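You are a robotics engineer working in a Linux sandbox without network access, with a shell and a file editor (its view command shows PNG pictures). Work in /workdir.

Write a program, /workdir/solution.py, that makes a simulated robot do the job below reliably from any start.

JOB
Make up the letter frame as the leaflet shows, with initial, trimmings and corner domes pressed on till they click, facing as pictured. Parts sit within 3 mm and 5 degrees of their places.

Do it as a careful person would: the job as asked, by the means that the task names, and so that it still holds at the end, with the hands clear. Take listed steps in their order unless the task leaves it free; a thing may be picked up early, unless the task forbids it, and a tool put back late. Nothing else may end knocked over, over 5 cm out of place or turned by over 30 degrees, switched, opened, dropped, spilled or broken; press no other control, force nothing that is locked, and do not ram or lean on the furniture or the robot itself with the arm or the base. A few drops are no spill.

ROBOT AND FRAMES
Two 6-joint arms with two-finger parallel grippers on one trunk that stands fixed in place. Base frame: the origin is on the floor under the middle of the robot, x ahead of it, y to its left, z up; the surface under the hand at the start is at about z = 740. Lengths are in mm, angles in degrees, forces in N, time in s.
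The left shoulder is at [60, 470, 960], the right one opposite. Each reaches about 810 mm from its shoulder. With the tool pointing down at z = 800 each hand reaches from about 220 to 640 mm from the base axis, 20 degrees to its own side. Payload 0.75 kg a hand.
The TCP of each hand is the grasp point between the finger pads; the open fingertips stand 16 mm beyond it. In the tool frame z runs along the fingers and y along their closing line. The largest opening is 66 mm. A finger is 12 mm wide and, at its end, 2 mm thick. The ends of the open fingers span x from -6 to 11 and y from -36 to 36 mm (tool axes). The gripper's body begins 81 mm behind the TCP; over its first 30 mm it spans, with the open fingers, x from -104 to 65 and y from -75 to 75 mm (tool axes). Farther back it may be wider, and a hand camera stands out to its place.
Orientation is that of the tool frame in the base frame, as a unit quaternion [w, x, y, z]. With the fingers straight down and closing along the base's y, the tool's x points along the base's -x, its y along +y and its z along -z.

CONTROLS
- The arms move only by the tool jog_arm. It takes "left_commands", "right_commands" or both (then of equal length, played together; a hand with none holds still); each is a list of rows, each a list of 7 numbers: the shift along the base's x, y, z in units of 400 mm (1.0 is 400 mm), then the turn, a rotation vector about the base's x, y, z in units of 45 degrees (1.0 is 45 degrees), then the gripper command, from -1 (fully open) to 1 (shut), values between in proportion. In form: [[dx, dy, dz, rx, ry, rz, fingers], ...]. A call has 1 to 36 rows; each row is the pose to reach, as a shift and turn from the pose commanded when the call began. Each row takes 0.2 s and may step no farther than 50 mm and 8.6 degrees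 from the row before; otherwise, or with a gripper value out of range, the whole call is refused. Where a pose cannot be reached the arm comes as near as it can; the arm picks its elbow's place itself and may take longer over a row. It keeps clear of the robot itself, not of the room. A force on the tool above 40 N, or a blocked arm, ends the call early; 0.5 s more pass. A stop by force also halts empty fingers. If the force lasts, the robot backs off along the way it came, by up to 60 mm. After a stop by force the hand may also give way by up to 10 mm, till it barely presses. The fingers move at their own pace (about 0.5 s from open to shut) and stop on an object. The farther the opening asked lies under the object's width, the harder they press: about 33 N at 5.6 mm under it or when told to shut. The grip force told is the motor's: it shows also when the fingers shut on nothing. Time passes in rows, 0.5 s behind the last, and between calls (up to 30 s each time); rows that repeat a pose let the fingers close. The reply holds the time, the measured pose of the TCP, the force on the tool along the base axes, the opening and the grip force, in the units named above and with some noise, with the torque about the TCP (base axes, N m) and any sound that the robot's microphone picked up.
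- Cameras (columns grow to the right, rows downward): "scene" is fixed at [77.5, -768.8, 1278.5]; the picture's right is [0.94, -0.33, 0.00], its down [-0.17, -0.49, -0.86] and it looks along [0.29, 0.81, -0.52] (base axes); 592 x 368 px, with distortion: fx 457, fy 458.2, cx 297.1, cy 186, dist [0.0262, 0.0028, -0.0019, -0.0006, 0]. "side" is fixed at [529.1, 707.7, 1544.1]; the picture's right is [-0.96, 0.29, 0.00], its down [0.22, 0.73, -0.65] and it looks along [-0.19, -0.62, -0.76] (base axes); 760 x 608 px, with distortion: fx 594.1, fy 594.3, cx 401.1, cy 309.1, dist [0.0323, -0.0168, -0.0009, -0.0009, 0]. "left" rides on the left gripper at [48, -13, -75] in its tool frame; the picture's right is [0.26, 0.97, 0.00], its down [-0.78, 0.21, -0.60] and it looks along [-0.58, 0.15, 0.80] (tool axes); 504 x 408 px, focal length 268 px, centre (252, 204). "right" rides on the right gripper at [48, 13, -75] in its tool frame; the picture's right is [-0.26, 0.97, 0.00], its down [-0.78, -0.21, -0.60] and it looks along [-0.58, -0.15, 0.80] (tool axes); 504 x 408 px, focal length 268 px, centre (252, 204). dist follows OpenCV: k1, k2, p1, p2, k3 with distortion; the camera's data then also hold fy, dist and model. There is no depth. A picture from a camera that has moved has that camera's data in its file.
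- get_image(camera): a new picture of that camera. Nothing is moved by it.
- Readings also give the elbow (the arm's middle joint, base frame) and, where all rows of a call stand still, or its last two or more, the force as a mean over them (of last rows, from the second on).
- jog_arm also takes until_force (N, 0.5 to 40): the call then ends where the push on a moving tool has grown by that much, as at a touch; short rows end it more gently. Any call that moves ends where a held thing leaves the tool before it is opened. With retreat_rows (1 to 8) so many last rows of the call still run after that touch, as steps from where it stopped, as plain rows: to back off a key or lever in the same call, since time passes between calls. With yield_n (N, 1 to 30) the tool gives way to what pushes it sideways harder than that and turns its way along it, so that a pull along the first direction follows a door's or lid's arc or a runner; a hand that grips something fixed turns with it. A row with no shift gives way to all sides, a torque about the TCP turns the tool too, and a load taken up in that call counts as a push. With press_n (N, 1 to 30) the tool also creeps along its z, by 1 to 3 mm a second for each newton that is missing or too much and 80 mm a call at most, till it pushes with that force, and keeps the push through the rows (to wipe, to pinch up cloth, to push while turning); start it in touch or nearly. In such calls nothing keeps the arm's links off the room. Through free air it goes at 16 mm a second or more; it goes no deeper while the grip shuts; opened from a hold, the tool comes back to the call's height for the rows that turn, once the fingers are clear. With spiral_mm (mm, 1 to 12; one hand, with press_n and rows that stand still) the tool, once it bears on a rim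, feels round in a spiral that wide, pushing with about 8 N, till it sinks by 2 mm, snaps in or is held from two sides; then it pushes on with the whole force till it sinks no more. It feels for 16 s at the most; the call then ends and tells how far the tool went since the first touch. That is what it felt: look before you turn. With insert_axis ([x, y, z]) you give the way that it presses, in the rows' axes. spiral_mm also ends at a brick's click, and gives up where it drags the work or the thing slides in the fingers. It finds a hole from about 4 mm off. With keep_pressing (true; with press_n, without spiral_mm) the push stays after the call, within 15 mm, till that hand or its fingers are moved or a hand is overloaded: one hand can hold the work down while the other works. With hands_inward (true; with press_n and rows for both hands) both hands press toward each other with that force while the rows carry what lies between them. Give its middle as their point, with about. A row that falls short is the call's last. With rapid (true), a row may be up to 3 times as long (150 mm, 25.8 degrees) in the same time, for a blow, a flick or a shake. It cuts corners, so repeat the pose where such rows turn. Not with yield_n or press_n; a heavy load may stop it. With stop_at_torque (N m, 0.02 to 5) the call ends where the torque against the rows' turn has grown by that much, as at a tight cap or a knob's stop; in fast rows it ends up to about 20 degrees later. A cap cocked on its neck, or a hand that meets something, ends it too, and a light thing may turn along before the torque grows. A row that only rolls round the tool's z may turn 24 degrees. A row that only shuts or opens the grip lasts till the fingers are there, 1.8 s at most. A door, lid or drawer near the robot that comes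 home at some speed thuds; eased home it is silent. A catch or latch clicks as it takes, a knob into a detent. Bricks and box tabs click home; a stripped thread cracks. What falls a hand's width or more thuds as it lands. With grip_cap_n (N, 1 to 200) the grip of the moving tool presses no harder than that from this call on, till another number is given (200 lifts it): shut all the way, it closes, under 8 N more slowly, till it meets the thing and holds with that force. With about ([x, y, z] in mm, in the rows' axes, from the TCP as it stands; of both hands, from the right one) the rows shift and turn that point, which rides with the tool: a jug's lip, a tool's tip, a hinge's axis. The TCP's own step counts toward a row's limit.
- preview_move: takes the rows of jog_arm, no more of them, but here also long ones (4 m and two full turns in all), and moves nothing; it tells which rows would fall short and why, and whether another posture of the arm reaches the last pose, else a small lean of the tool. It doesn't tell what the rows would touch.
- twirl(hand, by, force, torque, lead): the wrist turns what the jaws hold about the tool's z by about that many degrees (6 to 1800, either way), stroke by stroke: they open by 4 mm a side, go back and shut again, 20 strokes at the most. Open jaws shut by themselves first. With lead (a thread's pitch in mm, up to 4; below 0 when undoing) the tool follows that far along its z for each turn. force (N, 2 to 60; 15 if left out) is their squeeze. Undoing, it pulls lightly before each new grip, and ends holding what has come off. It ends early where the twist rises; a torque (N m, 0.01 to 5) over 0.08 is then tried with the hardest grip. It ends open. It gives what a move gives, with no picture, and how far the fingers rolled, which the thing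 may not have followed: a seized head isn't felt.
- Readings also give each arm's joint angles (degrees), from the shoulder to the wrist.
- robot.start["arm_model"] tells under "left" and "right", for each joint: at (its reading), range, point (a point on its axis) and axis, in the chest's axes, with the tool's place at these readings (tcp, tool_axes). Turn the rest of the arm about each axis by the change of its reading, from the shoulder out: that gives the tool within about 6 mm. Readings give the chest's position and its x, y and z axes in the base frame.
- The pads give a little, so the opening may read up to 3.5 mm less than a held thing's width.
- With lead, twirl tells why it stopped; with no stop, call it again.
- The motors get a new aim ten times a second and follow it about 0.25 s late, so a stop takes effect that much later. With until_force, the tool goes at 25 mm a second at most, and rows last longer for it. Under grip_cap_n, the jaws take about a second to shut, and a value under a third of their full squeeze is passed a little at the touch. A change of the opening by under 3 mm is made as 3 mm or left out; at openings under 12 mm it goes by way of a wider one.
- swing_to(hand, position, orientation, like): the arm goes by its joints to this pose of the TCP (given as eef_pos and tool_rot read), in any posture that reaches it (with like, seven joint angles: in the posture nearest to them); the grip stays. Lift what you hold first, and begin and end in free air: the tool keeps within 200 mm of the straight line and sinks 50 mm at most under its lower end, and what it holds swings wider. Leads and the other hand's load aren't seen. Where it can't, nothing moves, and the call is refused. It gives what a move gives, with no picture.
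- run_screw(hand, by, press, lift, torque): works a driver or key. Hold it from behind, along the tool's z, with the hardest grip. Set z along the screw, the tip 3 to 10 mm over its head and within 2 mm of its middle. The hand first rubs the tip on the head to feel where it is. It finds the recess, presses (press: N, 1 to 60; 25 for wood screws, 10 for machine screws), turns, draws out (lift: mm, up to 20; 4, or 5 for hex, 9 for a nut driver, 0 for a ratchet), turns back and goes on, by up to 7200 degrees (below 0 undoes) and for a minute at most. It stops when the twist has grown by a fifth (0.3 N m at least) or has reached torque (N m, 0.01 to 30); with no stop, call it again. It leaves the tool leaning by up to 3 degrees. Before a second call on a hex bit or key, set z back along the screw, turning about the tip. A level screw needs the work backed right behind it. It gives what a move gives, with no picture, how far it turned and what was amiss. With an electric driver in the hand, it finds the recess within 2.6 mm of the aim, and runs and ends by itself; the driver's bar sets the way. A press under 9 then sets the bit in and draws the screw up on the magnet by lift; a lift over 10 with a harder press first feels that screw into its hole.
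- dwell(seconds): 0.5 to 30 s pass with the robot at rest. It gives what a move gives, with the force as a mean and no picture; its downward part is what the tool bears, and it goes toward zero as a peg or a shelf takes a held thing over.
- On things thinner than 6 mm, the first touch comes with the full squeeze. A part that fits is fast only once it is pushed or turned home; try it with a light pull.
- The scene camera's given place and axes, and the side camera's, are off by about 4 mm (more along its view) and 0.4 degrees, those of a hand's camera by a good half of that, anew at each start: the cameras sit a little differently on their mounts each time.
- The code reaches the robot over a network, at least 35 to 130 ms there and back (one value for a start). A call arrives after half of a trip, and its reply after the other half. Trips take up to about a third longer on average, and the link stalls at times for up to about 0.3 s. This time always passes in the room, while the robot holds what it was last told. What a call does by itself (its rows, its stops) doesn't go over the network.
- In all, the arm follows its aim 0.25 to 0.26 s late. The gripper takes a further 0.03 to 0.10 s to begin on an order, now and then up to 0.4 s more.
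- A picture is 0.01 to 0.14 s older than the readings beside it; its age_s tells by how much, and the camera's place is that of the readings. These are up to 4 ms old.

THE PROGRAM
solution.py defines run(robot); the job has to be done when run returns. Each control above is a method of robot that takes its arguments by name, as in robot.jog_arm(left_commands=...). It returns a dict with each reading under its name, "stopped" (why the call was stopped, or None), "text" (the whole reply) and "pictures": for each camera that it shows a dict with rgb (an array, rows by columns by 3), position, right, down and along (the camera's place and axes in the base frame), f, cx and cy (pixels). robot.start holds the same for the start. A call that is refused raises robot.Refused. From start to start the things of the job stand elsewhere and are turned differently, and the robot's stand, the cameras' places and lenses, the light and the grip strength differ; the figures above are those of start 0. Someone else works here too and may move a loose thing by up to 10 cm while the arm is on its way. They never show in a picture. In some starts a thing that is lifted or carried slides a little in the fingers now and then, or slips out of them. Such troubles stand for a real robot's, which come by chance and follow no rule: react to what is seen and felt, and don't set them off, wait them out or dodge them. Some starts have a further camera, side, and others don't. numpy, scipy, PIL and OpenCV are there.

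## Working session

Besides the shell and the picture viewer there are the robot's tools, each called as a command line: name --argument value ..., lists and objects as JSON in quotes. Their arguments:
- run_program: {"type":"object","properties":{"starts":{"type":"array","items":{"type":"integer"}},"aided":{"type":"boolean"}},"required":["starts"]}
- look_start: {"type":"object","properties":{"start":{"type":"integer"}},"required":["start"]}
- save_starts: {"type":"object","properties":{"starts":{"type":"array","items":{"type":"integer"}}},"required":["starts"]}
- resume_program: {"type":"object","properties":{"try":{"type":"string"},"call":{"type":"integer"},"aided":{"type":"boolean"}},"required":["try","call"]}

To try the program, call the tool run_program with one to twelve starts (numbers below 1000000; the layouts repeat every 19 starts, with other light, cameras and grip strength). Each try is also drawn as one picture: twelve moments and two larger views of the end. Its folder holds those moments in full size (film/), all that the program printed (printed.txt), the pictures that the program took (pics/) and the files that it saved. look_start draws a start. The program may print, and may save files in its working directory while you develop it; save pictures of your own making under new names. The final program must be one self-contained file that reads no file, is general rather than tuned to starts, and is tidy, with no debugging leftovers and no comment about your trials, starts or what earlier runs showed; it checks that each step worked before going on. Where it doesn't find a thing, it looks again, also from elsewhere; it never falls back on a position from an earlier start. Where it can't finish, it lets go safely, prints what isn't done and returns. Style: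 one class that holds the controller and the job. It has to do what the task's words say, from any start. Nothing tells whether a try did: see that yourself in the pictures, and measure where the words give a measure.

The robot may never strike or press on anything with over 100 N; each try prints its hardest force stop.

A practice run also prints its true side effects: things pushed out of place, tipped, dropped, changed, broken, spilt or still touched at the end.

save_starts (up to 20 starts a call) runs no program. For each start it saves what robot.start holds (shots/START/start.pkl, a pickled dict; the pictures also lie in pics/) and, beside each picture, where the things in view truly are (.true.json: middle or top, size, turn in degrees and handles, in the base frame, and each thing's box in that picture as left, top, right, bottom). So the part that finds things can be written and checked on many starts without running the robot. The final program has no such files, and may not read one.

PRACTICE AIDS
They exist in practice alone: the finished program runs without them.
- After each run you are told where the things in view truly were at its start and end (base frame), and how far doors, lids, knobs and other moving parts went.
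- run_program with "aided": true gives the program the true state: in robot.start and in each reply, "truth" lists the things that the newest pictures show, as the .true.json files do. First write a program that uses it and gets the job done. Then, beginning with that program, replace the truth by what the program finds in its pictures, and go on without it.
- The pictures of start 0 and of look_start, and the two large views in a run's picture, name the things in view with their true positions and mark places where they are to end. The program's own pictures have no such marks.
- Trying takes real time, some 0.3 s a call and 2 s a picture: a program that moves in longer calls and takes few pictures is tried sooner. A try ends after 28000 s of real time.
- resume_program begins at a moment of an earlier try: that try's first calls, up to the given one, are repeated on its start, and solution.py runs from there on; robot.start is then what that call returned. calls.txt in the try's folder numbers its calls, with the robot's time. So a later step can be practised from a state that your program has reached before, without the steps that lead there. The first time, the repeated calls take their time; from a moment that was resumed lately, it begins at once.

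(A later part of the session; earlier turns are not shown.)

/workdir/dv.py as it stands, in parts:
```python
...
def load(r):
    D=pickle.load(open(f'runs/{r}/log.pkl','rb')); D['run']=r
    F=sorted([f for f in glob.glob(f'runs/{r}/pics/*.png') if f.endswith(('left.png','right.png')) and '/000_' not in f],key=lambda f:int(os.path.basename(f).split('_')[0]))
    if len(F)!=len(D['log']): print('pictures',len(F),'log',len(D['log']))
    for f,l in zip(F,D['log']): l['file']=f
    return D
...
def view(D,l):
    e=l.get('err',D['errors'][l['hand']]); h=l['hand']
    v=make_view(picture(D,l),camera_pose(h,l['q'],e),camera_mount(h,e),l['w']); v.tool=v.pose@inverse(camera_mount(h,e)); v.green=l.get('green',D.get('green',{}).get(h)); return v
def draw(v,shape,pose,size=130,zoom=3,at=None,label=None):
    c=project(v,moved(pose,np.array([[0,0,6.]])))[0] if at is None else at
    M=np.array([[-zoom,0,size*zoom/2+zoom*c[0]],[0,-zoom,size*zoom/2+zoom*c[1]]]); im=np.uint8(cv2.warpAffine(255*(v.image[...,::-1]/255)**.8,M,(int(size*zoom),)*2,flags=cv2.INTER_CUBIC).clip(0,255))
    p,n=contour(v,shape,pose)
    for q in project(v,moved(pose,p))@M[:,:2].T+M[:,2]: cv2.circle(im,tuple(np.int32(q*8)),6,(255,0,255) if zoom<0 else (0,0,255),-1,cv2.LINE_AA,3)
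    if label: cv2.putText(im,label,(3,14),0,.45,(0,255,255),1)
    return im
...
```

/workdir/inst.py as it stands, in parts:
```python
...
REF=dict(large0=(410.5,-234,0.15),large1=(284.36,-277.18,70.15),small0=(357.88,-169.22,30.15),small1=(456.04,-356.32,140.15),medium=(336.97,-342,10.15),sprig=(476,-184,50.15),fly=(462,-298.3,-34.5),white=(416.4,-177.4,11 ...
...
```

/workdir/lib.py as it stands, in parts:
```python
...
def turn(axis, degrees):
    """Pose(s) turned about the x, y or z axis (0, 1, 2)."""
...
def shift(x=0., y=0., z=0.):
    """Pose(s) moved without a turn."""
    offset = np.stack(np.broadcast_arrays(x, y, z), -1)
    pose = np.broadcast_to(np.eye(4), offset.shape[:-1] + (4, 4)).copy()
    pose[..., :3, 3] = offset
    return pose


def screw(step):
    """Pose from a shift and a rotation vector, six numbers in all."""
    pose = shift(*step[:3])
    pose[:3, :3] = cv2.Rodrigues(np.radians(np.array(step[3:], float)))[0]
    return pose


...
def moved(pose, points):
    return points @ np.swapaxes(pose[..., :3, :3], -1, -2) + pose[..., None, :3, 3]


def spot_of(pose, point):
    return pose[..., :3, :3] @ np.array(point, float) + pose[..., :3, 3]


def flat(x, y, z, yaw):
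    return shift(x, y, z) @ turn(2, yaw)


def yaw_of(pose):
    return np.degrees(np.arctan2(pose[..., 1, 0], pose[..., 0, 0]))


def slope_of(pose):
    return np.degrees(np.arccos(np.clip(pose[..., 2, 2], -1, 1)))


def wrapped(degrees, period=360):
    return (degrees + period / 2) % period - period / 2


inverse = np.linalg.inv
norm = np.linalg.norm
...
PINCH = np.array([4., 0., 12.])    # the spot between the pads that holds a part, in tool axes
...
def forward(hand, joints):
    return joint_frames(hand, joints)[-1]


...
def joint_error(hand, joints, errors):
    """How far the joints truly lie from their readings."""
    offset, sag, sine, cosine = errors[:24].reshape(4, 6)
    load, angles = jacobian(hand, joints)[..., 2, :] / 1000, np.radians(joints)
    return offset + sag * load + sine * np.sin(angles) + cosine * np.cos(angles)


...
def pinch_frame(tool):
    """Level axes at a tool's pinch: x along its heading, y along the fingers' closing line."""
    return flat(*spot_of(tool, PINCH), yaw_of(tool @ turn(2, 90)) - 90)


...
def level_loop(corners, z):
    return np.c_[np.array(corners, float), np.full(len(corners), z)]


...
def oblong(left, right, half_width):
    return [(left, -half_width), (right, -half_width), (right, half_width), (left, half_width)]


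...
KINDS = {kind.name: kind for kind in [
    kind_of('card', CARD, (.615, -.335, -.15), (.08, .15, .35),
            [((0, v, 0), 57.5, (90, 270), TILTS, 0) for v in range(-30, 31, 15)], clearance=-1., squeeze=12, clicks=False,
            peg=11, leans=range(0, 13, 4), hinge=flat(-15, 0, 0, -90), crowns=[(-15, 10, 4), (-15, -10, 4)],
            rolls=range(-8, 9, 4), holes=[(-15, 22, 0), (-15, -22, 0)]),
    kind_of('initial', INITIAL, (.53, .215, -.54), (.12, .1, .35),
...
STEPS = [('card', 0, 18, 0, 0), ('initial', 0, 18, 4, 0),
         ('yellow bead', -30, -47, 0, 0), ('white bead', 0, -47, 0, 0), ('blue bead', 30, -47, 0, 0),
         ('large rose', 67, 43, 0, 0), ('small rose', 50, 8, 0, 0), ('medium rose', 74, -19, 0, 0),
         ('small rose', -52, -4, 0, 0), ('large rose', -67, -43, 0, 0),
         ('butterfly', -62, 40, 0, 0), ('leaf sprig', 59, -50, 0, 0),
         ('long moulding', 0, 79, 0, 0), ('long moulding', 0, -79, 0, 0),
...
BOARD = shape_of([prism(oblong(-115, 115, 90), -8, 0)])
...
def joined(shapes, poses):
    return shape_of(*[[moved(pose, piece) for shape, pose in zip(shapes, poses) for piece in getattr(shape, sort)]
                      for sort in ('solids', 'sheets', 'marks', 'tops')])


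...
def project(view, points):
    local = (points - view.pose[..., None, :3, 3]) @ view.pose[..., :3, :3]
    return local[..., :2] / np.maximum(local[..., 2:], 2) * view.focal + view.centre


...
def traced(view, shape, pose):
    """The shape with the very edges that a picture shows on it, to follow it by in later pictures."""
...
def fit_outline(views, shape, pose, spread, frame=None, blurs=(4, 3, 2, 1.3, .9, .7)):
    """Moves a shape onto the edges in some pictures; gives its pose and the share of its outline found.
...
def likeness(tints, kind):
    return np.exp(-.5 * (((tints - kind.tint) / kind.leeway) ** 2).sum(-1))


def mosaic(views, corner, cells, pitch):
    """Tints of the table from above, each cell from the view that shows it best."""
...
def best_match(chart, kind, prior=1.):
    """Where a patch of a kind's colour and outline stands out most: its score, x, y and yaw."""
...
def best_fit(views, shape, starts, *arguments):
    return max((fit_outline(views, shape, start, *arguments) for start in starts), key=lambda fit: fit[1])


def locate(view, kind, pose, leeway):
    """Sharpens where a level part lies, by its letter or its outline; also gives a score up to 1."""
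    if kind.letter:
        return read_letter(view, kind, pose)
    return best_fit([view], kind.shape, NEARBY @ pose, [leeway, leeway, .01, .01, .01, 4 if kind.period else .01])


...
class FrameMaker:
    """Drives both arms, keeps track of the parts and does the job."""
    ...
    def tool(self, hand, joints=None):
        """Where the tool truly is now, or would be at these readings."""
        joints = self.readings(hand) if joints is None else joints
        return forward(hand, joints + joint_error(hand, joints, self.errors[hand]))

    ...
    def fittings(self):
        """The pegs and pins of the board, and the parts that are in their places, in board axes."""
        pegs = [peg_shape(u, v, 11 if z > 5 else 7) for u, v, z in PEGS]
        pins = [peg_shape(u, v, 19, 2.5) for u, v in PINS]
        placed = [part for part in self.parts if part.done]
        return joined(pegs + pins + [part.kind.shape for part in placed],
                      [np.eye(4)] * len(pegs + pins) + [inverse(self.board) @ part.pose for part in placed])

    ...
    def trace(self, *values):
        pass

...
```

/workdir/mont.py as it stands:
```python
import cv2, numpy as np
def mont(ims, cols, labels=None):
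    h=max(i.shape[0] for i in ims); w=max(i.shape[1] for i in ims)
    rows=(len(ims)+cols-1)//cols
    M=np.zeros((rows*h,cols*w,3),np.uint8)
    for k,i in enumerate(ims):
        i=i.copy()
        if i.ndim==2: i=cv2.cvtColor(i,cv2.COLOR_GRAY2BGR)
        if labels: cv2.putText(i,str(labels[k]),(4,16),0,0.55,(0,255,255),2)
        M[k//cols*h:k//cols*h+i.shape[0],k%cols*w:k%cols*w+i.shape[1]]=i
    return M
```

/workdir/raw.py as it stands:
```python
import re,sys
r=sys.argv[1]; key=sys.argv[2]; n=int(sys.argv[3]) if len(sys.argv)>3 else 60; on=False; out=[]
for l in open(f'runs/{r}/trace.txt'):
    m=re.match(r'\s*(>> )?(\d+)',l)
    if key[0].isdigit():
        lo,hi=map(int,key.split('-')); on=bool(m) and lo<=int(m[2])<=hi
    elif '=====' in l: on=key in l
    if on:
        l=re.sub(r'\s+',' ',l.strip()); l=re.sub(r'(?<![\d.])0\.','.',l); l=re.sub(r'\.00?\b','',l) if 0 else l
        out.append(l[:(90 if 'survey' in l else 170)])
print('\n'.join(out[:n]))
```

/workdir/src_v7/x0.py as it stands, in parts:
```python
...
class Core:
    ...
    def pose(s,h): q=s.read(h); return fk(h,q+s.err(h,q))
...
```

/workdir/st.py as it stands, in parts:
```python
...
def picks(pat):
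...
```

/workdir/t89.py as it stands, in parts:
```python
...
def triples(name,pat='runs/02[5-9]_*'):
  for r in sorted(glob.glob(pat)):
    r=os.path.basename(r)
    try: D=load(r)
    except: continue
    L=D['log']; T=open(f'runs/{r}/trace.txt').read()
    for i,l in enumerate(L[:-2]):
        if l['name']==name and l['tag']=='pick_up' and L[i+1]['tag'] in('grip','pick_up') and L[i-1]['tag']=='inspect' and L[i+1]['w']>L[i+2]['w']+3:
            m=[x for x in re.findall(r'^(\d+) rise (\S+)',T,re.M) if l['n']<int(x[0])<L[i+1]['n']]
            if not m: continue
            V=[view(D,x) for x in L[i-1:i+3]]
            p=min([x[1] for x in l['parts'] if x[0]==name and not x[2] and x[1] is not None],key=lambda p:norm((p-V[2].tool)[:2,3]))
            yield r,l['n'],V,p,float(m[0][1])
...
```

```bash
cd /workdir; for f in runs/033_*; do echo $f $(grep -E "^[0-9]+ (left|right) [0-9]+ rms" $f/trace.txt | awk '{print $2,$3,$5}') $(grep -E "^[0-9]+ board" $f/trace.txt | cut -d' ' -f3-); done; grep -m1 survey runs/033_start119/trace.txt | cut -c1-900; python3 - <<'E'
import pickle
D=pickle.load(open('/workdir/runs/033_start119/log.pkl','rb'))
S=set()
for l in D['log']:
    for t in l['truth'] or []:
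        if 'bead' in t['name']:
            k=(t['name'],*t['centre'])
            if k not in S: S.add(k); print(l['n'],k)
E
```

```text
runs/033_start113 left 12 0.20 right 12 0.22 [586.7 71.0 747.9] -89.93
runs/033_start117 left 12 0.28 right 12 0.19 [430.4 71.5 747.7] -89.45
runs/033_start118 left 12 0.24 right 12 0.40 [534.5 63.0 747.6] -90.73
runs/033_start119 left 12 0.41 right 12 0.33 [542.9 -75.1 747.8] -89.40
runs/033_start120 left 12 0.28 right 12 0.21 [440.7 68.2 748.0] -89.98
runs/033_start121 left 12 0.28 right 12 0.21 [488.4 69.1 747.9] -90.08
runs/033_start125 left 12 0.30 right 12 0.27 [589.6 18.0 747.9] -90.34
runs/033_start128 left 12 0.32 right 12 0.19 [533.9 15.7 748.0] -90.56
runs/033_start129 left 12 0.48 right 12 0.20 [533.4 24.4 747.9] -89.35
runs/033_start73 left 12 0.26 right 12 0.25 [535.1 -25.1 747.9] -89.57
runs/033_start74 left 12 0.27 right 12 0.22 [482.9 119.4 748.1] -90.00
runs/033_start87 left 12 0.32 right 12 0.28 [589.9 16.8 747.7] -90.40
155 survey True ((card [360.0 16.0 153.0]) (initial [338.0 -102.0 108.0]) (yellow  [666.0 -442.0 0.0]) (white b [518.0 -312.0 0.0]) (blue be [422.0 -406.0 0.0]) (large r [442.0 -462.0 0.0]) (small r [634.0 -456.0 0.0]) (medium  [520.0 -498.0 0.0]) (small r [460.0 -332.0 0.0]) (large r [536.0 -368.0 0.0]) (butterf [612.0 -402.0 -110.0]) (leaf sp [576.0 -288.0 -36.0]) (long mo [560.0 102.0 0.0]) (long mo [490.0 220.0 177.0]) (short m [668.0 292.0 165.0]) (short m [458.0 154.0 175.0]) (corner  [480.0 -388.0 0.0]) (corner  [556.0 -422.0 0.0]) (corner  [404.0 -352.0 0.0]) (corner  [460.0 -514.0 0.0]))
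```

```bash
cd /workdir; cat > t98.py <<'E'
from dv import *
D=load(sys.argv[1]); L=[l for l in D['log'] if l['tag']=='survey'][:8]; V=[view(D,l) for l in L]
l=[x for x in D['log'] if x['n']>L[-1]['n']][0]; tray=l['tray']
c=tray[:2,3]-170; chart=mosaic(V,c,(170,170),2.); ims=[]
for k in ('yellow bead','corner dome'):
    like=likeness(chart.tints,KINDS[k]); ims.append(cv2.cvtColor(cv2.resize(np.uint8(255*like[::-1,::-1]),None,fx=2.5,fy=2.5,interpolation=0),cv2.COLOR_GRAY2BGR))
t=chart.tints; ims.append(cv2.resize(np.uint8(np.clip(110*np.exp(np.stack([t[...,1]+t[...,2]-.55,t[...,2],t[...,0]+t[...,2]-.25],-1).clip(-5,3)),0,255))[::-1,::-1],None,fx=2.5,fy=2.5,interpolation=0))
cv2.imwrite('v.png',mont(ims,3))
from inst import REF
print(V[0].green,V[-1].green,tray[:2,3],yaw_of(tray))
for k,(x,y,a) in REF.items():
    if k in('yellow','white','blue'):
        p=(tray@inverse(flat(377,-259.5,744,-97))@flat(x,y,744,0))[:2,3]; i,j=np.int32((p-c)/2); print(k,p,np.median(t[i-2:i+3,j-2:j+3].reshape(-1,3),0),KINDS[k+' bead'].tint)
E
python3 t98.py 033_start119
```

```text
[186.41 204.33 112.88] [150.74 173.39  97.  ] [ 516. -402.] 111.27276897838865
white [ 520.19 -492.97] [ 0.62  0.58 -0.74] [0.2  0.47 0.22]
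blue [ 610.12 -397.14] [ 0.65 -0.01 -0.76] [-0.09  0.73 -0.08]
yellow [ 533.58 -364.39] [ 0.22  0.3  -0.07] [ 0.33 -0.05  0.04]
```

View /workdir/v.png

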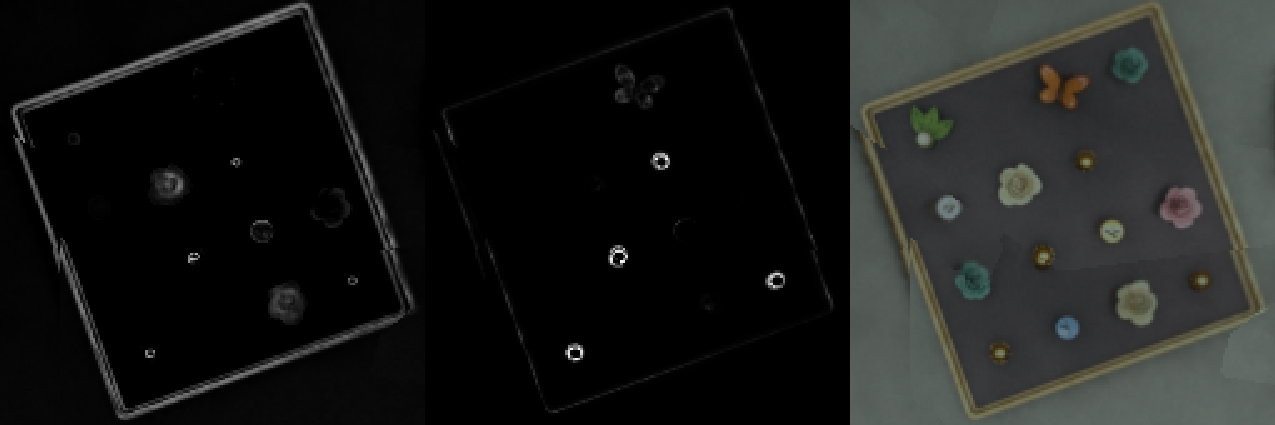

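```bash
cd /workdir; cat > t99.py <<'E'
from dv import *
from inst import REF
NAME=dict(large='large rose',small='small rose',medium='medium rose',dome='corner dome',sprig='leaf sprig',fly='butterfly',white='white bead',blue='blue bead',yellow='yellow bead')
import collections
R=collections.defaultdict(list); C={}
for r in sorted(glob.glob('runs/02[5-9]_*')+glob.glob('runs/033_*')):
    r=r[5:]
    try: D=load(r)
    except Exception: continue
    L=[l for l in D['log'] if l['tag']=='survey'][:8]
    if len(L)<8: continue
    V=[view(D,l) for l in L]; l=[x for x in D['log'] if x['n']>L[-1]['n']][0]; tray=l['tray']@turn(2,180*(abs(wrapped(yaw_of(l['tray'])+90))>90))
    c=tray[:2,3]-170; chart=mosaic(V,c,(170,170),2.); chart.free[:]=1; C[r]=(chart,tray)
    for k,(x,y,a) in REF.items():
        K=KINDS[NAME[k.rstrip('0123')]]; p=(tray@inverse(flat(377,-259.5,744,-97))@flat(x,y,744,0))[:2,3]
        s,x,y,_=best_match(chart,K,norm(chart.grid-p,axis=-1)<10); i,j=np.int32((np.array([x,y])-c)/2)
        R[k].append((s,r[9:],np.median(chart.tints[i-2:i+3,j-2:j+3].reshape(-1,3),0)))
pickle.dump(C,open('charts.pkl','wb'))
for k,L in R.items():
    L.sort(key=lambda x:x[0]); print(k,len(L),' '.join(f'{r}:{s:.2f}'+(str(t) if i<2 else '') for i,(s,r,t) in enumerate(L[:6])),'med %.2f'%L[len(L)//2][0])
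E
python3 t99.py
```

```text
large0 36 53:0.39[ 0.26  0.27 -0.1 ] 50:0.39[ 0.24  0.3  -0.1 ] 119:0.40 43:0.41 128:0.43 94:0.45 med 0.50
large1 36 50:0.38[ 0.24  0.29 -0.11] 46:0.38[ 0.26  0.3  -0.02] 118:0.39 94:0.42 42:0.43 75:0.45 med 0.56
small0 36 87:0.61[-0.22  0.48 -0.76] 87:0.61[-0.24  0.47 -0.75] 74:0.63 62:0.63 82:0.64 68:0.64 med 0.69
small1 36 87:0.60[-0.24  0.47 -0.45] 117:0.64[-0.25  0.47 -0.42] 87:0.65 75:0.67 88:0.67 68:0.67 med 0.72
medium 36 119:0.49[ 0.56  0.58 -0.52] 44:0.50[ 0.59  0.59 -0.51] 53:0.50 43:0.51 58:0.53 62:0.53 med 0.58
sprig 36 87:0.42[0.2  0.45 0.03] 87:0.43[ 0.2   0.45 -0.  ] 117:0.45 58:0.45 68:0.46 74:0.47 med 0.49
fly 36 50:0.22[ 0.67 -0.3  -0.46] 70:0.25[ 0.67 -0.23 -0.56] 128:0.25 89:0.26 44:0.27 88:0.27 med 0.34
white 36 50:0.27[0.13 0.56 0.09] 44:0.27[0.13 0.56 0.13] 75:0.30 118:0.31 62:0.34 119:0.36 med 0.73
blue 36 88:0.19[0.1  0.58 0.11] 50:0.20[0.1  0.61 0.16] 94:0.22 46:0.23 42:0.26 75:0.26 med 0.55
yellow 36 119:0.15[0.16 0.36 0.15] 53:0.17[0.17 0.38 0.2 ] 62:0.18 43:0.19 44:0.24 128:0.36 med 0.56
dome0 36 113:0.31[ 0.37 -0.06 -0.34] 128:0.33[ 0.4  -0.25 -0.4 ] 117:0.34 74:0.34 43:0.34 75:0.34 med 0.40
dome1 36 117:0.27[ 0.44 -0.3  -0.44] 58:0.30[ 0.46 -0.31 -0.55] 87:0.30 75:0.31 45:0.35 113:0.35 med 0.41
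dome2 36 87:0.27[ 0.46 -0.36 -0.54] 75:0.28[ 0.45 -0.17 -0.59] 58:0.29 45:0.32 113:0.32 42:0.33 med 0.39
dome3 36 87:0.27[ 0.45 -0.23 -0.54] 75:0.30[ 0.46 -0.37 -0.45] 94:0.30 58:0.30 113:0.31 87:0.32 med 0.41
```

```bash
cd /workdir; cat > t100.py <<'E'
from dv import *
D=load('033_start129'); K=KINDS['long moulding']; goal=D['board']@flat(0,79,0,180); ims=[]
for l in D['log']:
    if 1311<=l['n']<=1323:
        v=view(D,l); print(l['n'],l['hand'],l['q'].round(),v.pose[:3,3].round()); 
        S=joined([K.shape]+[KINDS[n].shape for n,p,d in l['parts'] if d]+[BOARD],[np.eye(4)]+[inverse(goal)@p for n,p,d in l['parts'] if d]+[inverse(goal)@D['board']])
        ims.append(draw(v,joined([K.shape]+[KINDS[n].shape for n,p,d in l['parts'] if d],[np.eye(4)]+[inverse(goal)@p for n,p,d in l['parts'] if d]),goal,400,1.05,np.array([252,204])))
print(D['errors']['left'][:24].reshape(4,6))
print([ (s.joints.round().tolist()) for s in D['sight'] if s.hand=='left'])
cv2.imwrite('v.png',mont(ims,3))
E
python3 t100.py
```

```text
1315 left [-49.  46.  52.  18.  59. -34.] [445.  52. 947.]
1319 left [-23.  41.  78. -49.  42.  89.] [535. 239. 879.]
1323 left [-49.  47.  48.  18.  60. -34.] [452.  47. 960.]
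[[ 4.51  0.62 -0.18 -4.43  3.58 -1.4 ]
 [ 0.    0.46 -0.79 -1.23  1.12  0.  ]
 [ 2.08 -0.41 -0.17  0.3  -0.03  0.32]
 [-1.46 -0.13 -0.04  0.56 -0.12 -0.24]]
[[-55.0, 51.0, 45.0, 0.0, 83.0, -55.0], [-32.0, 19.0, 117.0, -62.0, 17.0, 88.0], [-28.0, 60.0, 30.0, -11.0, 99.0, 132.0], [-46.0, 17.0, 119.0, 72.0, 15.0, -87.0], [-65.0, 35.0, 87.0, 50.0, 60.0, -107.0], [-51.0, 37.0, 82.0, 22.0, 19.0, -24.0], [-21.0, 40.0, 75.0, -37.0, 72.0, 115.0], [-31.0, 56.0, 37.0, -11.0, 69.0, 52.0], [-33.0, 38.0, 89.0, -44.0, 19.0, 67.0], [-69.0, 60.0, 36.0, 44.0, 81.0, -93.0], [-42.0, 53.0, 57.0, 5.0, 48.0, -3.0], [-45.0, 31.0, 85.0, 4.0, 62.0, -25.0]]
```

View /workdir/v.png

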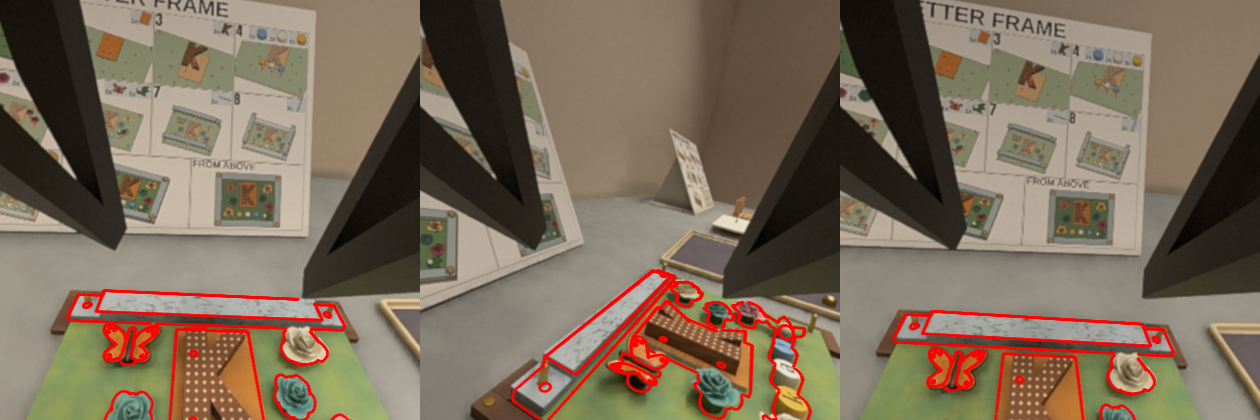

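```bash
cd /workdir; cat > t101.py <<'E'
from dv import *
from multiprocessing import Pool
def mk(D,l):
    b=FrameMaker.__new__(FrameMaker); b.board=D['board']; b.parts=[Record(kind=KINDS[n],pose=p,done=d) for n,p,d in l['parts']]; return b
def anchored(b,v):
    S=b.fittings(); S.marks=S.marks+[level_loop(oblong(-115,115,90),0)]
    seen,score=fit_outline([v],S,b.board,[1.5,1.5,1.5,.3,.3,.5],None,(3,2,1.3,.9,.7))
    return Record(**{**vars(v),'pose':b.board@inverse(seen)@v.pose}),score,(inverse(b.board)@seen)[:3,3]
def one(r):
    out=[]
    try: D=load(r)
    except Exception: return out
    L=[l for l in D['log'] if l['tag']=='bed_in']
    for l1,l2 in zip(L[::2],L[1::2]):
        K=KINDS[l1['name']]; b=mk(D,l1); V=[view(D,l1),view(D,l2)]
        P=[p for n,p,d in l1['parts'] if n==K.name and not d]; G=[D['board']@flat(*s[1:]) for s in STEPS if s[0]==K.name]
        p,g=min(product(P,G),key=lambda x:norm((x[0]-x[1])[:2,3])); goal=g@turn(2,180*(abs(wrapped(yaw_of(p)-yaw_of(g)))>90))
        crowns=np.array(K.crowns,float); span=crowns[0]-crowns[1]
        starts=[goal@screw(np.r_[0,0,lift,np.cross(span,[0,0,1])/norm(span)*slope]) for lift,slope in ((0,0),(K.peg,0),(K.peg/2,5),(K.peg/2,-5))]
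        t=time.time(); A=[anchored(b,v) for v in V]; t=time.time()-t; res=[]
        for W in (V,[a[0] for a in A]):
            q,s=best_fit(W,K.shape,starts,[2,2,3,3,3,2]); gaps=moved(inverse(goal)@q,crowns)-crowns; res+=[s,abs(gaps[:,:2]).max(),gaps[:,2].min(),gaps[:,2].max()]
        out.append((r,l1['n'],K.name,res,[a[1] for a in A],[norm(a[2]) for a in A],t))
    return out
if __name__=='__main__':
    R=sum(Pool(2).map(one,[r[5:] for r in sorted(glob.glob('runs/029_*')+glob.glob('runs/033_*'))]),[])
    for k in ('card','long moulding','short moulding'):
        X=np.array([x[3] for x in R if x[2]==k]); print(k,len(X)); print(np.percentile(X,[0,10,50,90,100],0))
    print(np.percentile([x[4] for x in R],[0,10,50,90]),np.percentile([x[5] for x in R],[10,50,90,100]),np.mean([x[6] for x in R]))
    for x in R:
        if x[3][4]<.55 or x[3][5]>2.5 or x[3][7]>2.5 or x[3][1]>3.5: print(x[:3],np.array(x[3]),np.array(x[4]),np.array(x[5]))
E
time python3 t101.py
```

```text
card 27
[[ 0.55  0.22 -1.45 -1.35  0.65  0.09 -0.41 -0.31]
 [ 0.66  0.61 -0.98 -0.82  0.7   0.29 -0.35 -0.24]
 [ 0.71  1.22 -0.43 -0.28  0.79  0.51 -0.17 -0.07]
 [ 0.82  2.82  9.77  9.82  0.85  2.93  9.35  9.4 ]
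 [ 0.85  2.91 10.05 10.05  0.86  3.02  9.41  9.43]]
long moulding 48
[[ 0.51  0.31 -7.66 -4.39  0.51  0.16 -1.49 -1.49]
 [ 0.64  0.47 -2.   -1.63  0.66  0.26 -0.88 -0.7 ]
 [ 0.73  1.06 -1.23 -0.63  0.74  0.46 -0.62 -0.35]
 [ 0.8   1.91 -0.04  0.54  0.81  0.76 -0.22  0.04]
 [ 0.81  6.92  2.93 17.13  0.83  3.57  4.16 17.54]]
short moulding 47
[[ 0.6   0.08 -4.31 -3.83  0.6   0.05 -1.48 -1.45]
 [ 0.66  0.25 -2.22 -1.4   0.65  0.18 -1.02 -0.67]
 [ 0.71  0.86 -0.95 -0.36  0.7   0.47 -0.6  -0.31]
 [ 0.75  1.42 -0.08  0.23  0.75  0.83 -0.33 -0.01]
 [ 0.78  1.91  0.23  0.66  0.79  1.13 -0.17  1.56]]
[0.44 0.52 0.61 0.78] [0.52 0.99 1.56 3.5 ] 0.18472242941621875
('029_start72', 1184, 'long moulding') [ 0.66  2.1   2.93 17.13  0.67  2.76  2.88 17.54] [0.64 0.63] [0.53 0.73]
('029_start87', 1449, 'long moulding') [ 0.64  1.06 -1.52 -1.06  0.51  3.57  4.16  6.22] [0.44 0.57] [0.91 1.53]
('033_start118', 197, 'card') [0.72 2.82 9.79 9.87 0.75 3.02 9.35 9.4 ] [0.79 0.75] [0.42 0.8 ]
('033_start118', 228, 'card') [ 0.7   2.91 10.05 10.05  0.75  2.95  9.37  9.41] [0.79 0.77] [0.15 0.61]
('033_start118', 251, 'card') [ 0.7   2.83 10.01 10.01  0.73  3.    9.36  9.4 ] [0.78 0.77] [0.04 0.7 ]
('033_start118', 277, 'card') [0.71 2.89 9.75 9.79 0.73 2.92 9.41 9.43] [0.79 0.77] [0.25 0.56]
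('033_start129', 1315, 'long moulding') [ 0.51  6.92 -7.66 -4.39  0.69  0.58  0.11  0.12] [0.59 0.58] [1.4 2.6]
real	0m48.579s
user	1m33.363s
sys	0m0.332s
```

```bash
cd /workdir; python3 raw.py 033_start118 177-193 | cut -c1-200;  python3 raw.py 033_start121 card | grep -A1 "push\| at " | tail -9 | cut -c1-200; python3 - <<'E'
from st import *
for name in ('card','corner dome'):
  o=[]
  for p in list(picks('029_*'))+list(picks('033_*')):
    if p['name']!=name: continue
    for e in p['ev']:
        if name=='card' and e[0]=='set': o.append(p['run']+': '+e[2])
  print('\n'.join(o))
o=[]
for p in list(picks('029_*'))+list(picks('033_*')):
    if p['name']!='corner dome': continue
    E=p['ev']
    for i,e in enumerate(E):
        if e[0]=='snap':
            n=[x for x in E[i:] if x[0] in('set','pressed')]
            if n: o.append(f"{p['run']}{n[0][0][0]}{max(int(x.split('/')[1]) for x in n[0][2].split())}")
print(' '.join(o))
E
```

```text
177 hover .80 [-.1 .1] .04 -.09 57.40
184 at [1.1 -.7 .2]
192 push -.0/8 -2.3/9 -3.3/11 -5.8/7 -5.9/8 -9.0/9 -9.0/12 -8.9/4 side [.4 .1]
192 set .00 .00 2.20 0
165 rise -.51
--
192 at [-.3 .4 -1.2]
197 push -1.1/3 -1.3/6 -1.5/6 -2.0/11 -2.1/-1 side [.1 .5]
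197 set .00 .00 7.79 0
--
210 at [-.2 -.9 .3]
214 push -3.1/5 -3.4/9 -10.5/6 -10.5/2 side [-.3 1.2]
214 set -.00 -.50 .74 0
60: -2.5/2 -5.1/2 -8.1/6 -8.4/1
61: -3.1/2 -8.3/4 -11.2/5 -10.5/1
62: -3.4/4 -6.0/3 -7.2/7 -7.3/9 -7.3/13 -7.3/14 -7.1/3
67: -6.2/2 -11.0/4 -11.2/1
72: -1.6/5 -2.9/8 -3.0/7 -5.8/7 -7.1/8 -4.1/2
73: -3.8/3 -7.5/5 -8.8/7 -8.9/6 -8.8/10 -8.9/12 -8.5/0
74: -4.1/1 -6.0/3 -8.1/1 -9.5/5 -8.8/0
82: -3.0/3 -5.4/1 -8.5/3 -11.9/2 -11.5/2
87: -3.1/5 -7.2/2 -10.2/4 -8.4/0
88: -3.4/1 -6.2/2 -9.2/5 -11.5/4 -11.8/2
89: -5.3/1 -10.4/4 -10.7/3
94: -1.5/5 -5.7/3 -9.6/2 -8.1/2
113: -2.6/3 -5.2/3 -5.3/5 -5.5/12 -5.0/-0
117: -5.0/3 -10.9/4 -11.6/4
118: -0.0/8 -2.3/9 -3.3/11 -5.8/7 -5.9/8 -9.0/9 -9.0/12 -8.9/4
119: -2.1/4 -2.3/6 -9.8/4 -9.9/1
120: -3.9/4 -6.9/3 -10.6/5 -10.1/2
121: -1.1/3 -1.3/6 -1.5/6 -2.0/11 -2.1/-1
121: -3.1/5 -3.4/9 -10.5/6 -10.5/2
125: -0.2/6 -0.4/7 -7.1/6 -7.7/14 -6.1/1
128: -2.8/5 -2.8/5 -10.9/4 -10.8/10 -10.9/13 -11.0/4
129: -4.8/3 -8.2/5 -6.8/1
73: -5.0/3 -7.1/7 -7.2/7 -7.4/10 -7.5/13 -7.1/3
74: -4.8/1 -10.9/2 -13.9/7 -13.8/2
87: -0.1/4 -8.2/6 -7.2/2

60s20 60p26 60s18 60p16 61s21 61s17 61s18 61s20 62p28 62s17 62p22 62p21 67s17 67s17 67s19 67s19 72p16 72s14 72p24 72s19 73p16 73s19 73s16 73s12 74s14 74p16 74p17 74s18 82s13 82p20 82s10 82p23 87s9 87s18 87s19 87p20 88s14 88s17 88s10 88s19 89p20 89s15 89s18 89p32 94s17 94p15 94s11 94p20 113s17 113s19 113s16 117s18 117s15 117s14 117p21 118s18 118p15 118s12 118s15 119s16 119s18 119s13 119s16 120p18 120s13 120p20 120s18 121p20 121s20 121p19 121s18 125p26 125s18 125s19 125s17 128p28 128s16 128p18 128s20 129p20 129p19 129s15 129s19 73s18 73s18 73s15 73s15 74s15 74s17 74p22 74s16 87s15 87s12 87s19 87s18
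```

```bash
cd /workdir; python3 raw.py 033_start129 butterfly 90 | grep -v "push" | cut -c1-130 | head -50;  python3 raw.py 033_start125 sprig 120 | grep -v "push\|hover" | cut -c1-130 | head -70
```

```text
822 ===== butterfly [-62.0 40.0] cpu 71
826 inspect butterfly .31 .69 [604.0 -304.3 744.0] -121.40 [4.0 1.7]
826 plan right 6.76 tilt 5.00 rest ([333.6 7.1 740.0] -119.35)
829 above right .66 [-.0 -.2] -.10
836 rise -.23
845 between .65 [.4 -.1] .10
848 shut 25.20 .66 [1.5 -.1 -.1] -4.23
852 hover .63 [-.1 .2] -.24 .24 25.20
858 down .09
863 inspect butterfly .53 .63 [334.2 7.7 740.0] -119.30 [.6 .6]
863 plan left 2.69 tilt 30.00 rest (lean .00 False)
867 above left .51 [-1.1 .1] -.57
876 rise -1.23
885 between .56 [.4 .2] .36
888 shut 25.30 .45 [-3.0 -.9 5.5] 1.57
892 hover .70 [.2 -.1] -.11 -.06 25.20
901 felt 17.21 .67 [1.2 .6]
904 hover .68 [-.1 .0] .05 -.11 25.70
911 at [.7 -.7 -1.4]
918 set .00 .00 4.40 9
920 hover .65 [-.5 .3] 2.01 -.29 25.90
924 hover .65 [-.4 .3] 2.02 -.37 25.90
937 at [.2 .0 -.9]
942 set .99 .51 4.41 9
944 hover .64 [-.4 .2] 2.01 -.49 25.90
948 hover .65 [-.4 .3] 2.09 -.37 25.90
958 at [.7 1.4 .1]
963 set .99 1.01 4.54 9
966 hover .61 [-.4 .3] 1.87 -.58 25.90
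974 at [1.4 .3 -2.1]
978 set .99 1.01 4.42 9
981 hover .62 [-.4 .2] 2.07 -.45 25.90
985 hover .63 [-.4 .3] 1.89 -.44 25.90
990 at [.3 .6 -2.2]
994 set .49 1.01 4.42 9
996 hover .61 [-.4 .2] 2.08 -.45 25.90
1000 hover .63 [-.4 .3] 1.99 -.47 25.90
1005 at [3.5 4.7 10.9]
1011 set .99 1.51 4.23 9
1013 hover .65 [-.5 .3] 2.49 -.53 25.90
1017 hover .61 [-.6 .3] 2.64 -.17 25.90
1020 at [1.6 2.3 -.1]
1025 set .98 1.51 4.34 9
1028 hover .64 [-.5 .3] 2.32 -.60 25.90
1032 hover .61 [-.5 .3] 2.55 -.47 25.90
1039 at [1.1 1.9 -.1]
1044 set .99 1.51 4.20 9
1047 hover .62 [-.5 .3] 2.59 -.54 25.90
1051 hover .62 [-.5 .4] 2.36 -.40 25.90
1054 at [1.6 1.9 .8]
1210 ===== leaf sprig [59.0 -50.0] cpu 87
1215 inspect leaf sprig .58 .58 [660.8 -215.6 744.0] -37.53 [2.8 .4]
1222 askew .61 [660.4 -215.7 742.6] .12 -1.42
1222 upright .61
1222 inspect leaf sprig .55 .67 [660.6 -215.9 744.0] -37.54 [-.2 -.3]
1222 inspect leaf sprig .54 .73 [660.4 -215.7 744.0] -37.59 [-.4 -.1]
1222 plan right 56.97 tilt 40.00 rest ([389.4 -25.8 740.0] -15.34)
1226 above right .58 [-1.8 1.3] .07
1235 rise -1.99
1240 between .63 [.0 -.2] -.30
1243 shut 13.70 .72 [.2 .2 .1] -.32
1256 down -.32
1261 inspect leaf sprig .53 .74 [390.9 -26.3 740.0] -13.21 [1.5 -.5]
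1261 plan left 48.16 tilt 40.00 rest (lean .00 False)
1265 above left .66 [.7 .7] -.53
1273 rise 1.52
1280 between .66 [-.6 .4] 1.87
1283 shut .00 .29 [1.4 -.6 2.7] .87
1288 inspect leaf sprig .49 .76 [398.9 -23.7 740.0] -50.13 [8.0 2.7]
1296 askew .69 [399.3 -23.7 740.7] .31 .69
1296 upright .69
1296 inspect leaf sprig .51 .74 [399.5 -23.2 740.0] -50.41 [.6 .4]
1296 inspect leaf sprig .51 .70 [398.7 -24.0 740.0] -50.00 [-.2 -.4]
1296 truth ()
1296 plan left 53.76 tilt 40.00 rest (lean .00 False)
1299 above left .61 [1.3 -.9] -.12
1312 rise 1.28
1321 between .65 [.8 1.9] 7.29
1324 shut 13.70 .64 [.2 -1.2 -.1] 1.00
1345 felt 34.62 .72 [2.0 .4]
1350 at [4.4 5.1 25.8]
1357 set .00 .00 28.63 10
1363 at [3.5 3.9 19.9]
1369 set .00 .00 21.82 10
1376 at [2.4 4.0 17.0]
1382 set .00 .00 18.81 10
1390 at [1.9 2.3 14.8]
1396 set .00 .00 15.87 10
1406 at [2.6 1.4 13.9]
1413 set .00 .00 17.65 10
1425 at [3.0 3.3 13.1]
1432 set .00 .00 18.12 10
1442 at [3.7 2.8 18.8]
1448 set .00 .00 21.93 10
1457 at [2.2 2.1 14.1]
1464 set .00 .00 15.16 10
1480 at [2.5 3.6 18.6]
1487 set .00 .00 22.98 10
1499 down 1.24
1504 inspect leaf sprig .51 .75 [399.3 -23.5 740.0] -14.79 [.3 .1]
1504 plan left 56.13 tilt 40.00 rest (lean .00 False)
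1507 above left .64 [1.6 -.2] -.15
1514 rise 1.34
1518 between .67 [-.3 .4] 2.63
1521 shut 13.50 .68 [.0 -.6 -.0] -.29
1538 felt 1.46 .68 [.4 .1]
1551 at [1.4 1.2 3.0]
>> 1556 heard: snap
1557 set .00 .00 -.41 11
1561 unsure .59 [1.5 .9 .0] -.60
1566 unsure .34 [.3 .9 .0] -.76
1569 unsure .55 [1.0 1.4 .0] .14
```

```bash
cd /workdir; python3 raw.py 033_start125 1324-1365 | cut -c1-220; python3 raw.py 033_start129 888-920 | cut -c1-200;  python3 raw.py 033_start129 1000-1012 | cut -c1-200; cat > t102.py <<'E'
from dv import *
for r,a,b in (('033_start125',1320,1375),('033_start125',1520,1545),('033_start129',885,1012)):
    D=load(r)
    for l in [l for l in D['log'] if a<=l['n']<=b][:5]:
        v=view(D,l); print(r,l['n'],l['tag'],l['hand'],l['q'].round(1),spot_of(v.tool,PINCH).round(1),round(180-slope_of(v.tool)),round(yaw_of(pinch_frame(v.tool))),l['now'][l['hand']+'_ft_force'])
    print(D['errors']['left'][:6])
E
python3 t102.py
```

```text
1324 shut 13.70 .64 [.2 -1.2 -.1] 1.00
1329 hover .66 [-.0 -.0] .17 .18 13.70
1344 push -5.3/1 -.1/2 9.8/1 side [2.0 -2.0]
1345 felt 34.62 .72 [2.0 .4]
1347 hover .59 [.0 .0] .13 .27 13.70
1350 at [4.4 5.1 25.8]
1357 push -5.2/0 -2.0/0 -2.0/1 -3.2/0 -4.2/0 -4.1/2 2.6/0 side [2.5 -2.2]
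1357 set .00 .00 28.63 10
1360 hover .63 [-.0 .0] .26 -.20 13.70
1363 at [3.5 3.9 19.9]
888 shut 25.30 .45 [-3.0 -.9 5.5] 1.57
892 hover .70 [.2 -.1] -.11 -.06 25.20
900 push -.1/7 12.5/8 side [2.8 -2.6]
901 felt 17.21 .67 [1.2 .6]
904 hover .68 [-.1 .0] .05 -.11 25.70
911 at [.7 -.7 -1.4]
918 push 5.7/4 -.7/6 -.8/7 -1.8/12 -1.6/10 -1.2/6 4.7/2 side [2.4 -1.8]
918 set .00 .00 4.40 9
920 hover .65 [-.5 .3] 2.01 -.29 25.90
1000 hover .63 [-.4 .3] 1.99 -.47 25.90
1005 at [3.5 4.7 10.9]
1011 push -11.4/-2 -13.7/12 -13.7/11 -13.5/13 -13.6/16 -10.8/3 side [2.3 -.2]
1011 set .99 1.51 4.23 9
033_start125 1321 grip left [-59.6  45.6  89.4  60.5  18.8 -84.4] [394.2 -20.  747.5] 40 -35 [3.4, -2.4, 3.6]
033_start125 1324 grip left [-59.8  45.6  89.4  60.4  19.  -84.4] [393.2 -20.3 747.5] 40 -35 [1.5, -0.8, 4.6]
033_start125 1329 feel_goal left [-37.2  67.   33.8 -37.8  54.   58.3] [540.4 -35.9 800.3] 40 -84 [-10.3, 7.9, 1.3]
033_start125 1347 set_on_pegs left [-36.9  70.4  24.1 -36.1  57.5  56.1] [553.7 -41.1 817.6] 42 -84 [10.2, -7.9, -3.3]
033_start125 1360 set_on_pegs left [-37.2  71.   27.8 -38.8  52.6  60.3] [552.  -45.8 795.3] 43 -84 [-3.4, 2.2, -0.2]
[-1.82  1.39 -1.16  3.45 -0.76  1.28]
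033_start125 1521 grip left [-66.   55.3  68.1  45.7  52.  -99.2] [394.5 -23.2 747.7] 40 0 [-1.1, -2.0, 5.7]
033_start125 1526 feel_goal left [-38.4  63.7  39.7 -35.6  48.3  52.5] [540.4 -38.1 803.4] 40 -78 [-5.0, 3.4, 2.7]
033_start125 1540 set_on_pegs left [-37.8  68.9  34.9 -35.5  49.3  52.2] [545.  -34.4 771.4] 39 -78 [5.5, -3.8, -3.3]
[-1.82  1.39 -1.16  3.45 -0.76  1.28]
033_start129 885 grip left [-51.4  47.2  81.1 -34.8  44.7  97.3] [332.5   4.8 749.6] 30 -120 [3.1, -4.5, -2.4]
033_start129 888 grip left [-51.4  47.   81.1 -35.2  44.7  97.7] [332.3   3.3 751.2] 30 -120 [3.1, -3.5, 0.0]
033_start129 892 feel_goal left [-31.5  63.4  37.6 -24.7  61.9  72.3] [576.7  77.  801.3] 31 -91 [-10.1, 5.5, 1.6]
033_start129 904 set_on_pegs left [-31.3  66.5  31.2 -23.6  64.2  70.8] [587.1  76.6 801.8] 30 -91 [8.3, -3.7, -3.6]
033_start129 920 set_on_pegs left [-31.5  68.   35.2 -25.   60.6  72.7] [577.3  76.8 764.9] 30 -91 [1.6, -0.2, 1.6]
[ 4.51  0.62 -0.18 -4.43  3.58 -1.4 ]
```

```bash
cd /workdir; cat > t103.py <<'E'
from dv import *
D=load('033_start129'); K=KINDS['butterfly']; ims=[]
L={l['n']:l for l in D['log']}
p=[x[1] for x in L[885]['parts'] if x[0]=='butterfly'][0]
v=view(D,L[885]); p,s=locate(v,K,shift(z=-1.23)@p,2); ims.append(draw(v,K.shape,p,140,3)); c=project(v,moved(p,np.array([[0,0,6.]])))[0]
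w=view(D,L[888]); ims.append(draw(w,K.shape,p,140,3,c))
u=view(D,L[892]); ims.append(draw(u,K.shape,u.tool@L[892]['held'][1],140,3,c))
E=traced(v,K.shape,p); fr=pinch_frame(w.tool); sp=[1.3,.7,1.05,.01,.01,3]
moves=[step*axis for axis in np.diag(sp) if axis.max()>1 for step in (-3,-2,-1,1,2,3)]
for m in [np.zeros(6)]+moves:
    q,s=fit_outline([w],E,fr@screw(m)@inverse(fr)@p,sp,fr,(2,1.3,.9,.7)); print(m,round(s,2),(inverse(fr)@(q-p))[:3,3],round(wrapped(yaw_of(q)-yaw_of(p)),1))
for n in (885,888,892): print([(t['centre'],t['yaw'],t['tilt']) for t in L[n]['truth'] if 'fly' in t['name']])
cv2.imwrite('v.png',mont(ims,3))
E
python3 t103.py
```

```text
[0. 0. 0. 0. 0. 0.] 0.26 [ 2.07 -0.22 -1.21] 0.5
[-3.9 -0.  -0.  -0.  -0.  -0. ] 0.19 [-3.83 -0.26  0.29] 0.3
[-2.6 -0.  -0.  -0.  -0.  -0. ] 0.21 [-1.18 -0.21 -1.23] -1.3
[-1.3 -0.  -0.  -0.  -0.  -0. ] 0.21 [-0.48  0.34 -1.6 ] -2.7
[1.3 0.  0.  0.  0.  0. ] 0.26 [-1.64 -0.73  2.27] 2.1
[2.6 0.  0.  0.  0.  0. ] 0.3 [ 4.61  0.04 -0.72] -0.1
[3.9 0.  0.  0.  0.  0. ] 0.41 [ 0.86 -1.04  2.61] 0.9
[-0.   -0.   -3.15 -0.   -0.   -0.  ] 0.18 [-0.13 -0.13 -2.62] 1.2
[-0.  -0.  -2.1 -0.  -0.  -0. ] 0.21 [ 0.67 -0.3  -2.55] -0.0
[-0.   -0.   -1.05 -0.   -0.   -0.  ] 0.21 [ 0.62  0.13 -2.36] -2.0
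[0.   0.   1.05 0.   0.   0.  ] 0.27 [-2.37 -0.96  2.88] 1.8
[0.  0.  2.1 0.  0.  0. ] 0.38 [ 0.27 -0.88  2.99] 1.4
[0.   0.   3.15 0.   0.   0.  ] 0.44 [-3.43 -1.04  5.8 ] 1.0
[-0. -0. -0. -0. -0. -9.] 0.22 [0.08 0.8  0.61] -9.6
[-0. -0. -0. -0. -0. -6.] 0.21 [-0.74 -0.51  0.25] -5.6
[-0. -0. -0. -0. -0. -3.] 0.25 [ 1.32 -0.23 -0.86] -1.3
[0. 0. 0. 0. 0. 3.] 0.23 [ 2.31 -0.51 -1.18] 1.5
[0. 0. 0. 0. 0. 6.] 0.19 [ 0.43 -0.35  0.  ] 5.6
[0. 0. 0. 0. 0. 9.] 0.19 [-2.02 -0.79  1.93] 9.9
[]
[]
[]
```

View /workdir/v.png

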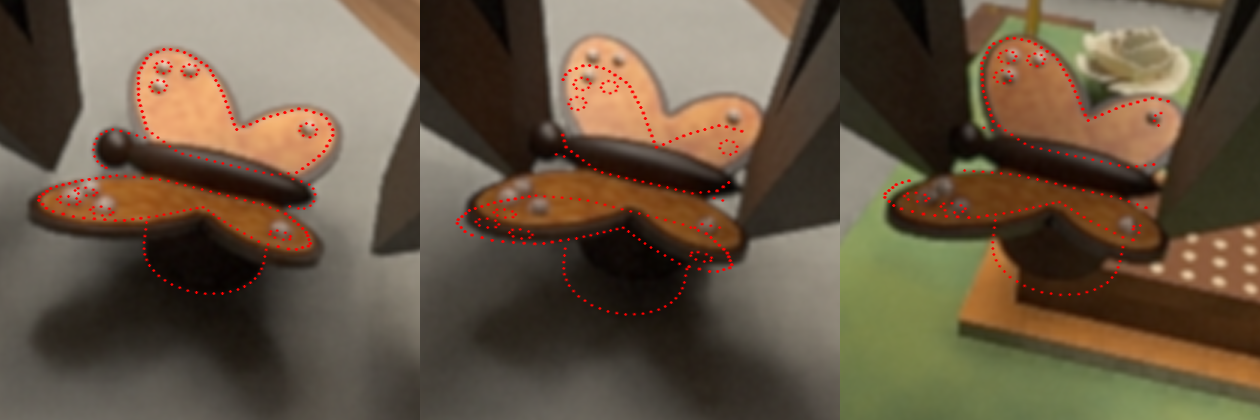

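```bash
cd /workdir; cat > t104.py <<'E'
from dv import *
from st import picks,ev
import collections
R=collections.defaultdict(list)
for r in sorted(glob.glob('runs/033_*')):
    r=r[5:]; D=pickle.load(open(f'runs/{r}/log.pkl','rb')); G=[l for l in D['log'] if l['tag']=='grip']; L={l['n']:(l,k) for k,l in zip(G,G[1:])}
    for ln in open(f'runs/{r}/trace.txt'):
        w=ln.replace('[',' ').replace(']',' ').split()
        if len(w)>3 and w[1]=='shut' and float(w[2])>5:
            l,k=L[int(w[0])]; T=[forward(x['hand'],x['q']+joint_error(x['hand'],x['q'],x['err'])) for x in (k,l)]
            d=(inverse(pinch_frame(T[1]))[:3,:3]@(spot_of(T[1],PINCH)-spot_of(T[0],PINCH)))
            R[l['name'].split()[-1]].append([float(w[3]),*map(float,w[4:7]),*d])
for k,X in R.items():
    X=np.array(X); print(k,len(X),'score',np.percentile(X[:,0],[0,10,50]),'world x,z mean',X[:,[1,3]].mean(0),'sd',X[:,[1,3]].std(0),'| tool mean',(X[:,[1,3]]-X[:,[4,6]]).mean(0),'sd',(X[:,[1,3]]-X[:,[4,6]]).std(0),'| move sd',X[:,4:].std(0),'max',abs(X[:,[1,3]]-X[:,[4,6]]).max(0))
E
python3 t104.py
```

```text
card 17 score [0.5  0.67 0.85] world x,z mean [0.26 0.59] sd [0.35 0.55] | tool mean [0.2  0.27] sd [0.55 0.74] | move sd [0.51 0.77 0.87] max [1.25 2.01]
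initial 11 score [0.38 0.69 0.77] world x,z mean [0.14 0.65] sd [0.79 0.52] | tool mean [-0.3 -0.2] sd [0.93 0.4 ] | move sd [0.37 0.75 0.65] max [2.19 1.39]
bead 39 score [0.6  0.64 0.71] world x,z mean [0.27 0.48] sd [0.51 0.59] | tool mean [ 0.04 -0.02] sd [0.3  0.28] | move sd [0.53 0.74 0.69] max [0.91 0.6 ]
rose 85 score [0.42 0.55 0.63] world x,z mean [0.39 0.35] sd [0.6  0.61] | tool mean [ 0.14 -0.12] sd [0.5  0.45] | move sd [0.7  0.72 0.68] max [1.53 1.38]
butterfly 24 score [0.45 0.53 0.66] world x,z mean [0.62 0.4 ] sd [0.91 1.18] | tool mean [ 0.35 -0.36] sd [1.11 0.99] | move sd [0.62 0.71 0.69] max [4.41 3.91]
sprig 23 score [0.53 0.61 0.68] world x,z mean [0.15 0.46] sd [0.35 0.6 ] | tool mean [ 0.1  -0.03] sd [0.43 0.4 ] | move sd [0.48 0.71 0.73] max [1.02 1.29]
moulding 59 score [0.51 0.58 0.66] world x,z mean [0.07 0.38] sd [0.45 0.41] | tool mean [-0.    0.03] sd [0.17 0.16] | move sd [0.51 0.53 0.52] max [0.45 0.45]
dome 61 score [0.46 0.55 0.66] world x,z mean [0.05 0.56] sd [0.64 0.69] | tool mean [0.03 0.13] sd [0.43 0.53] | move sd [0.44 0.57 0.58] max [1.49 2.  ]
```

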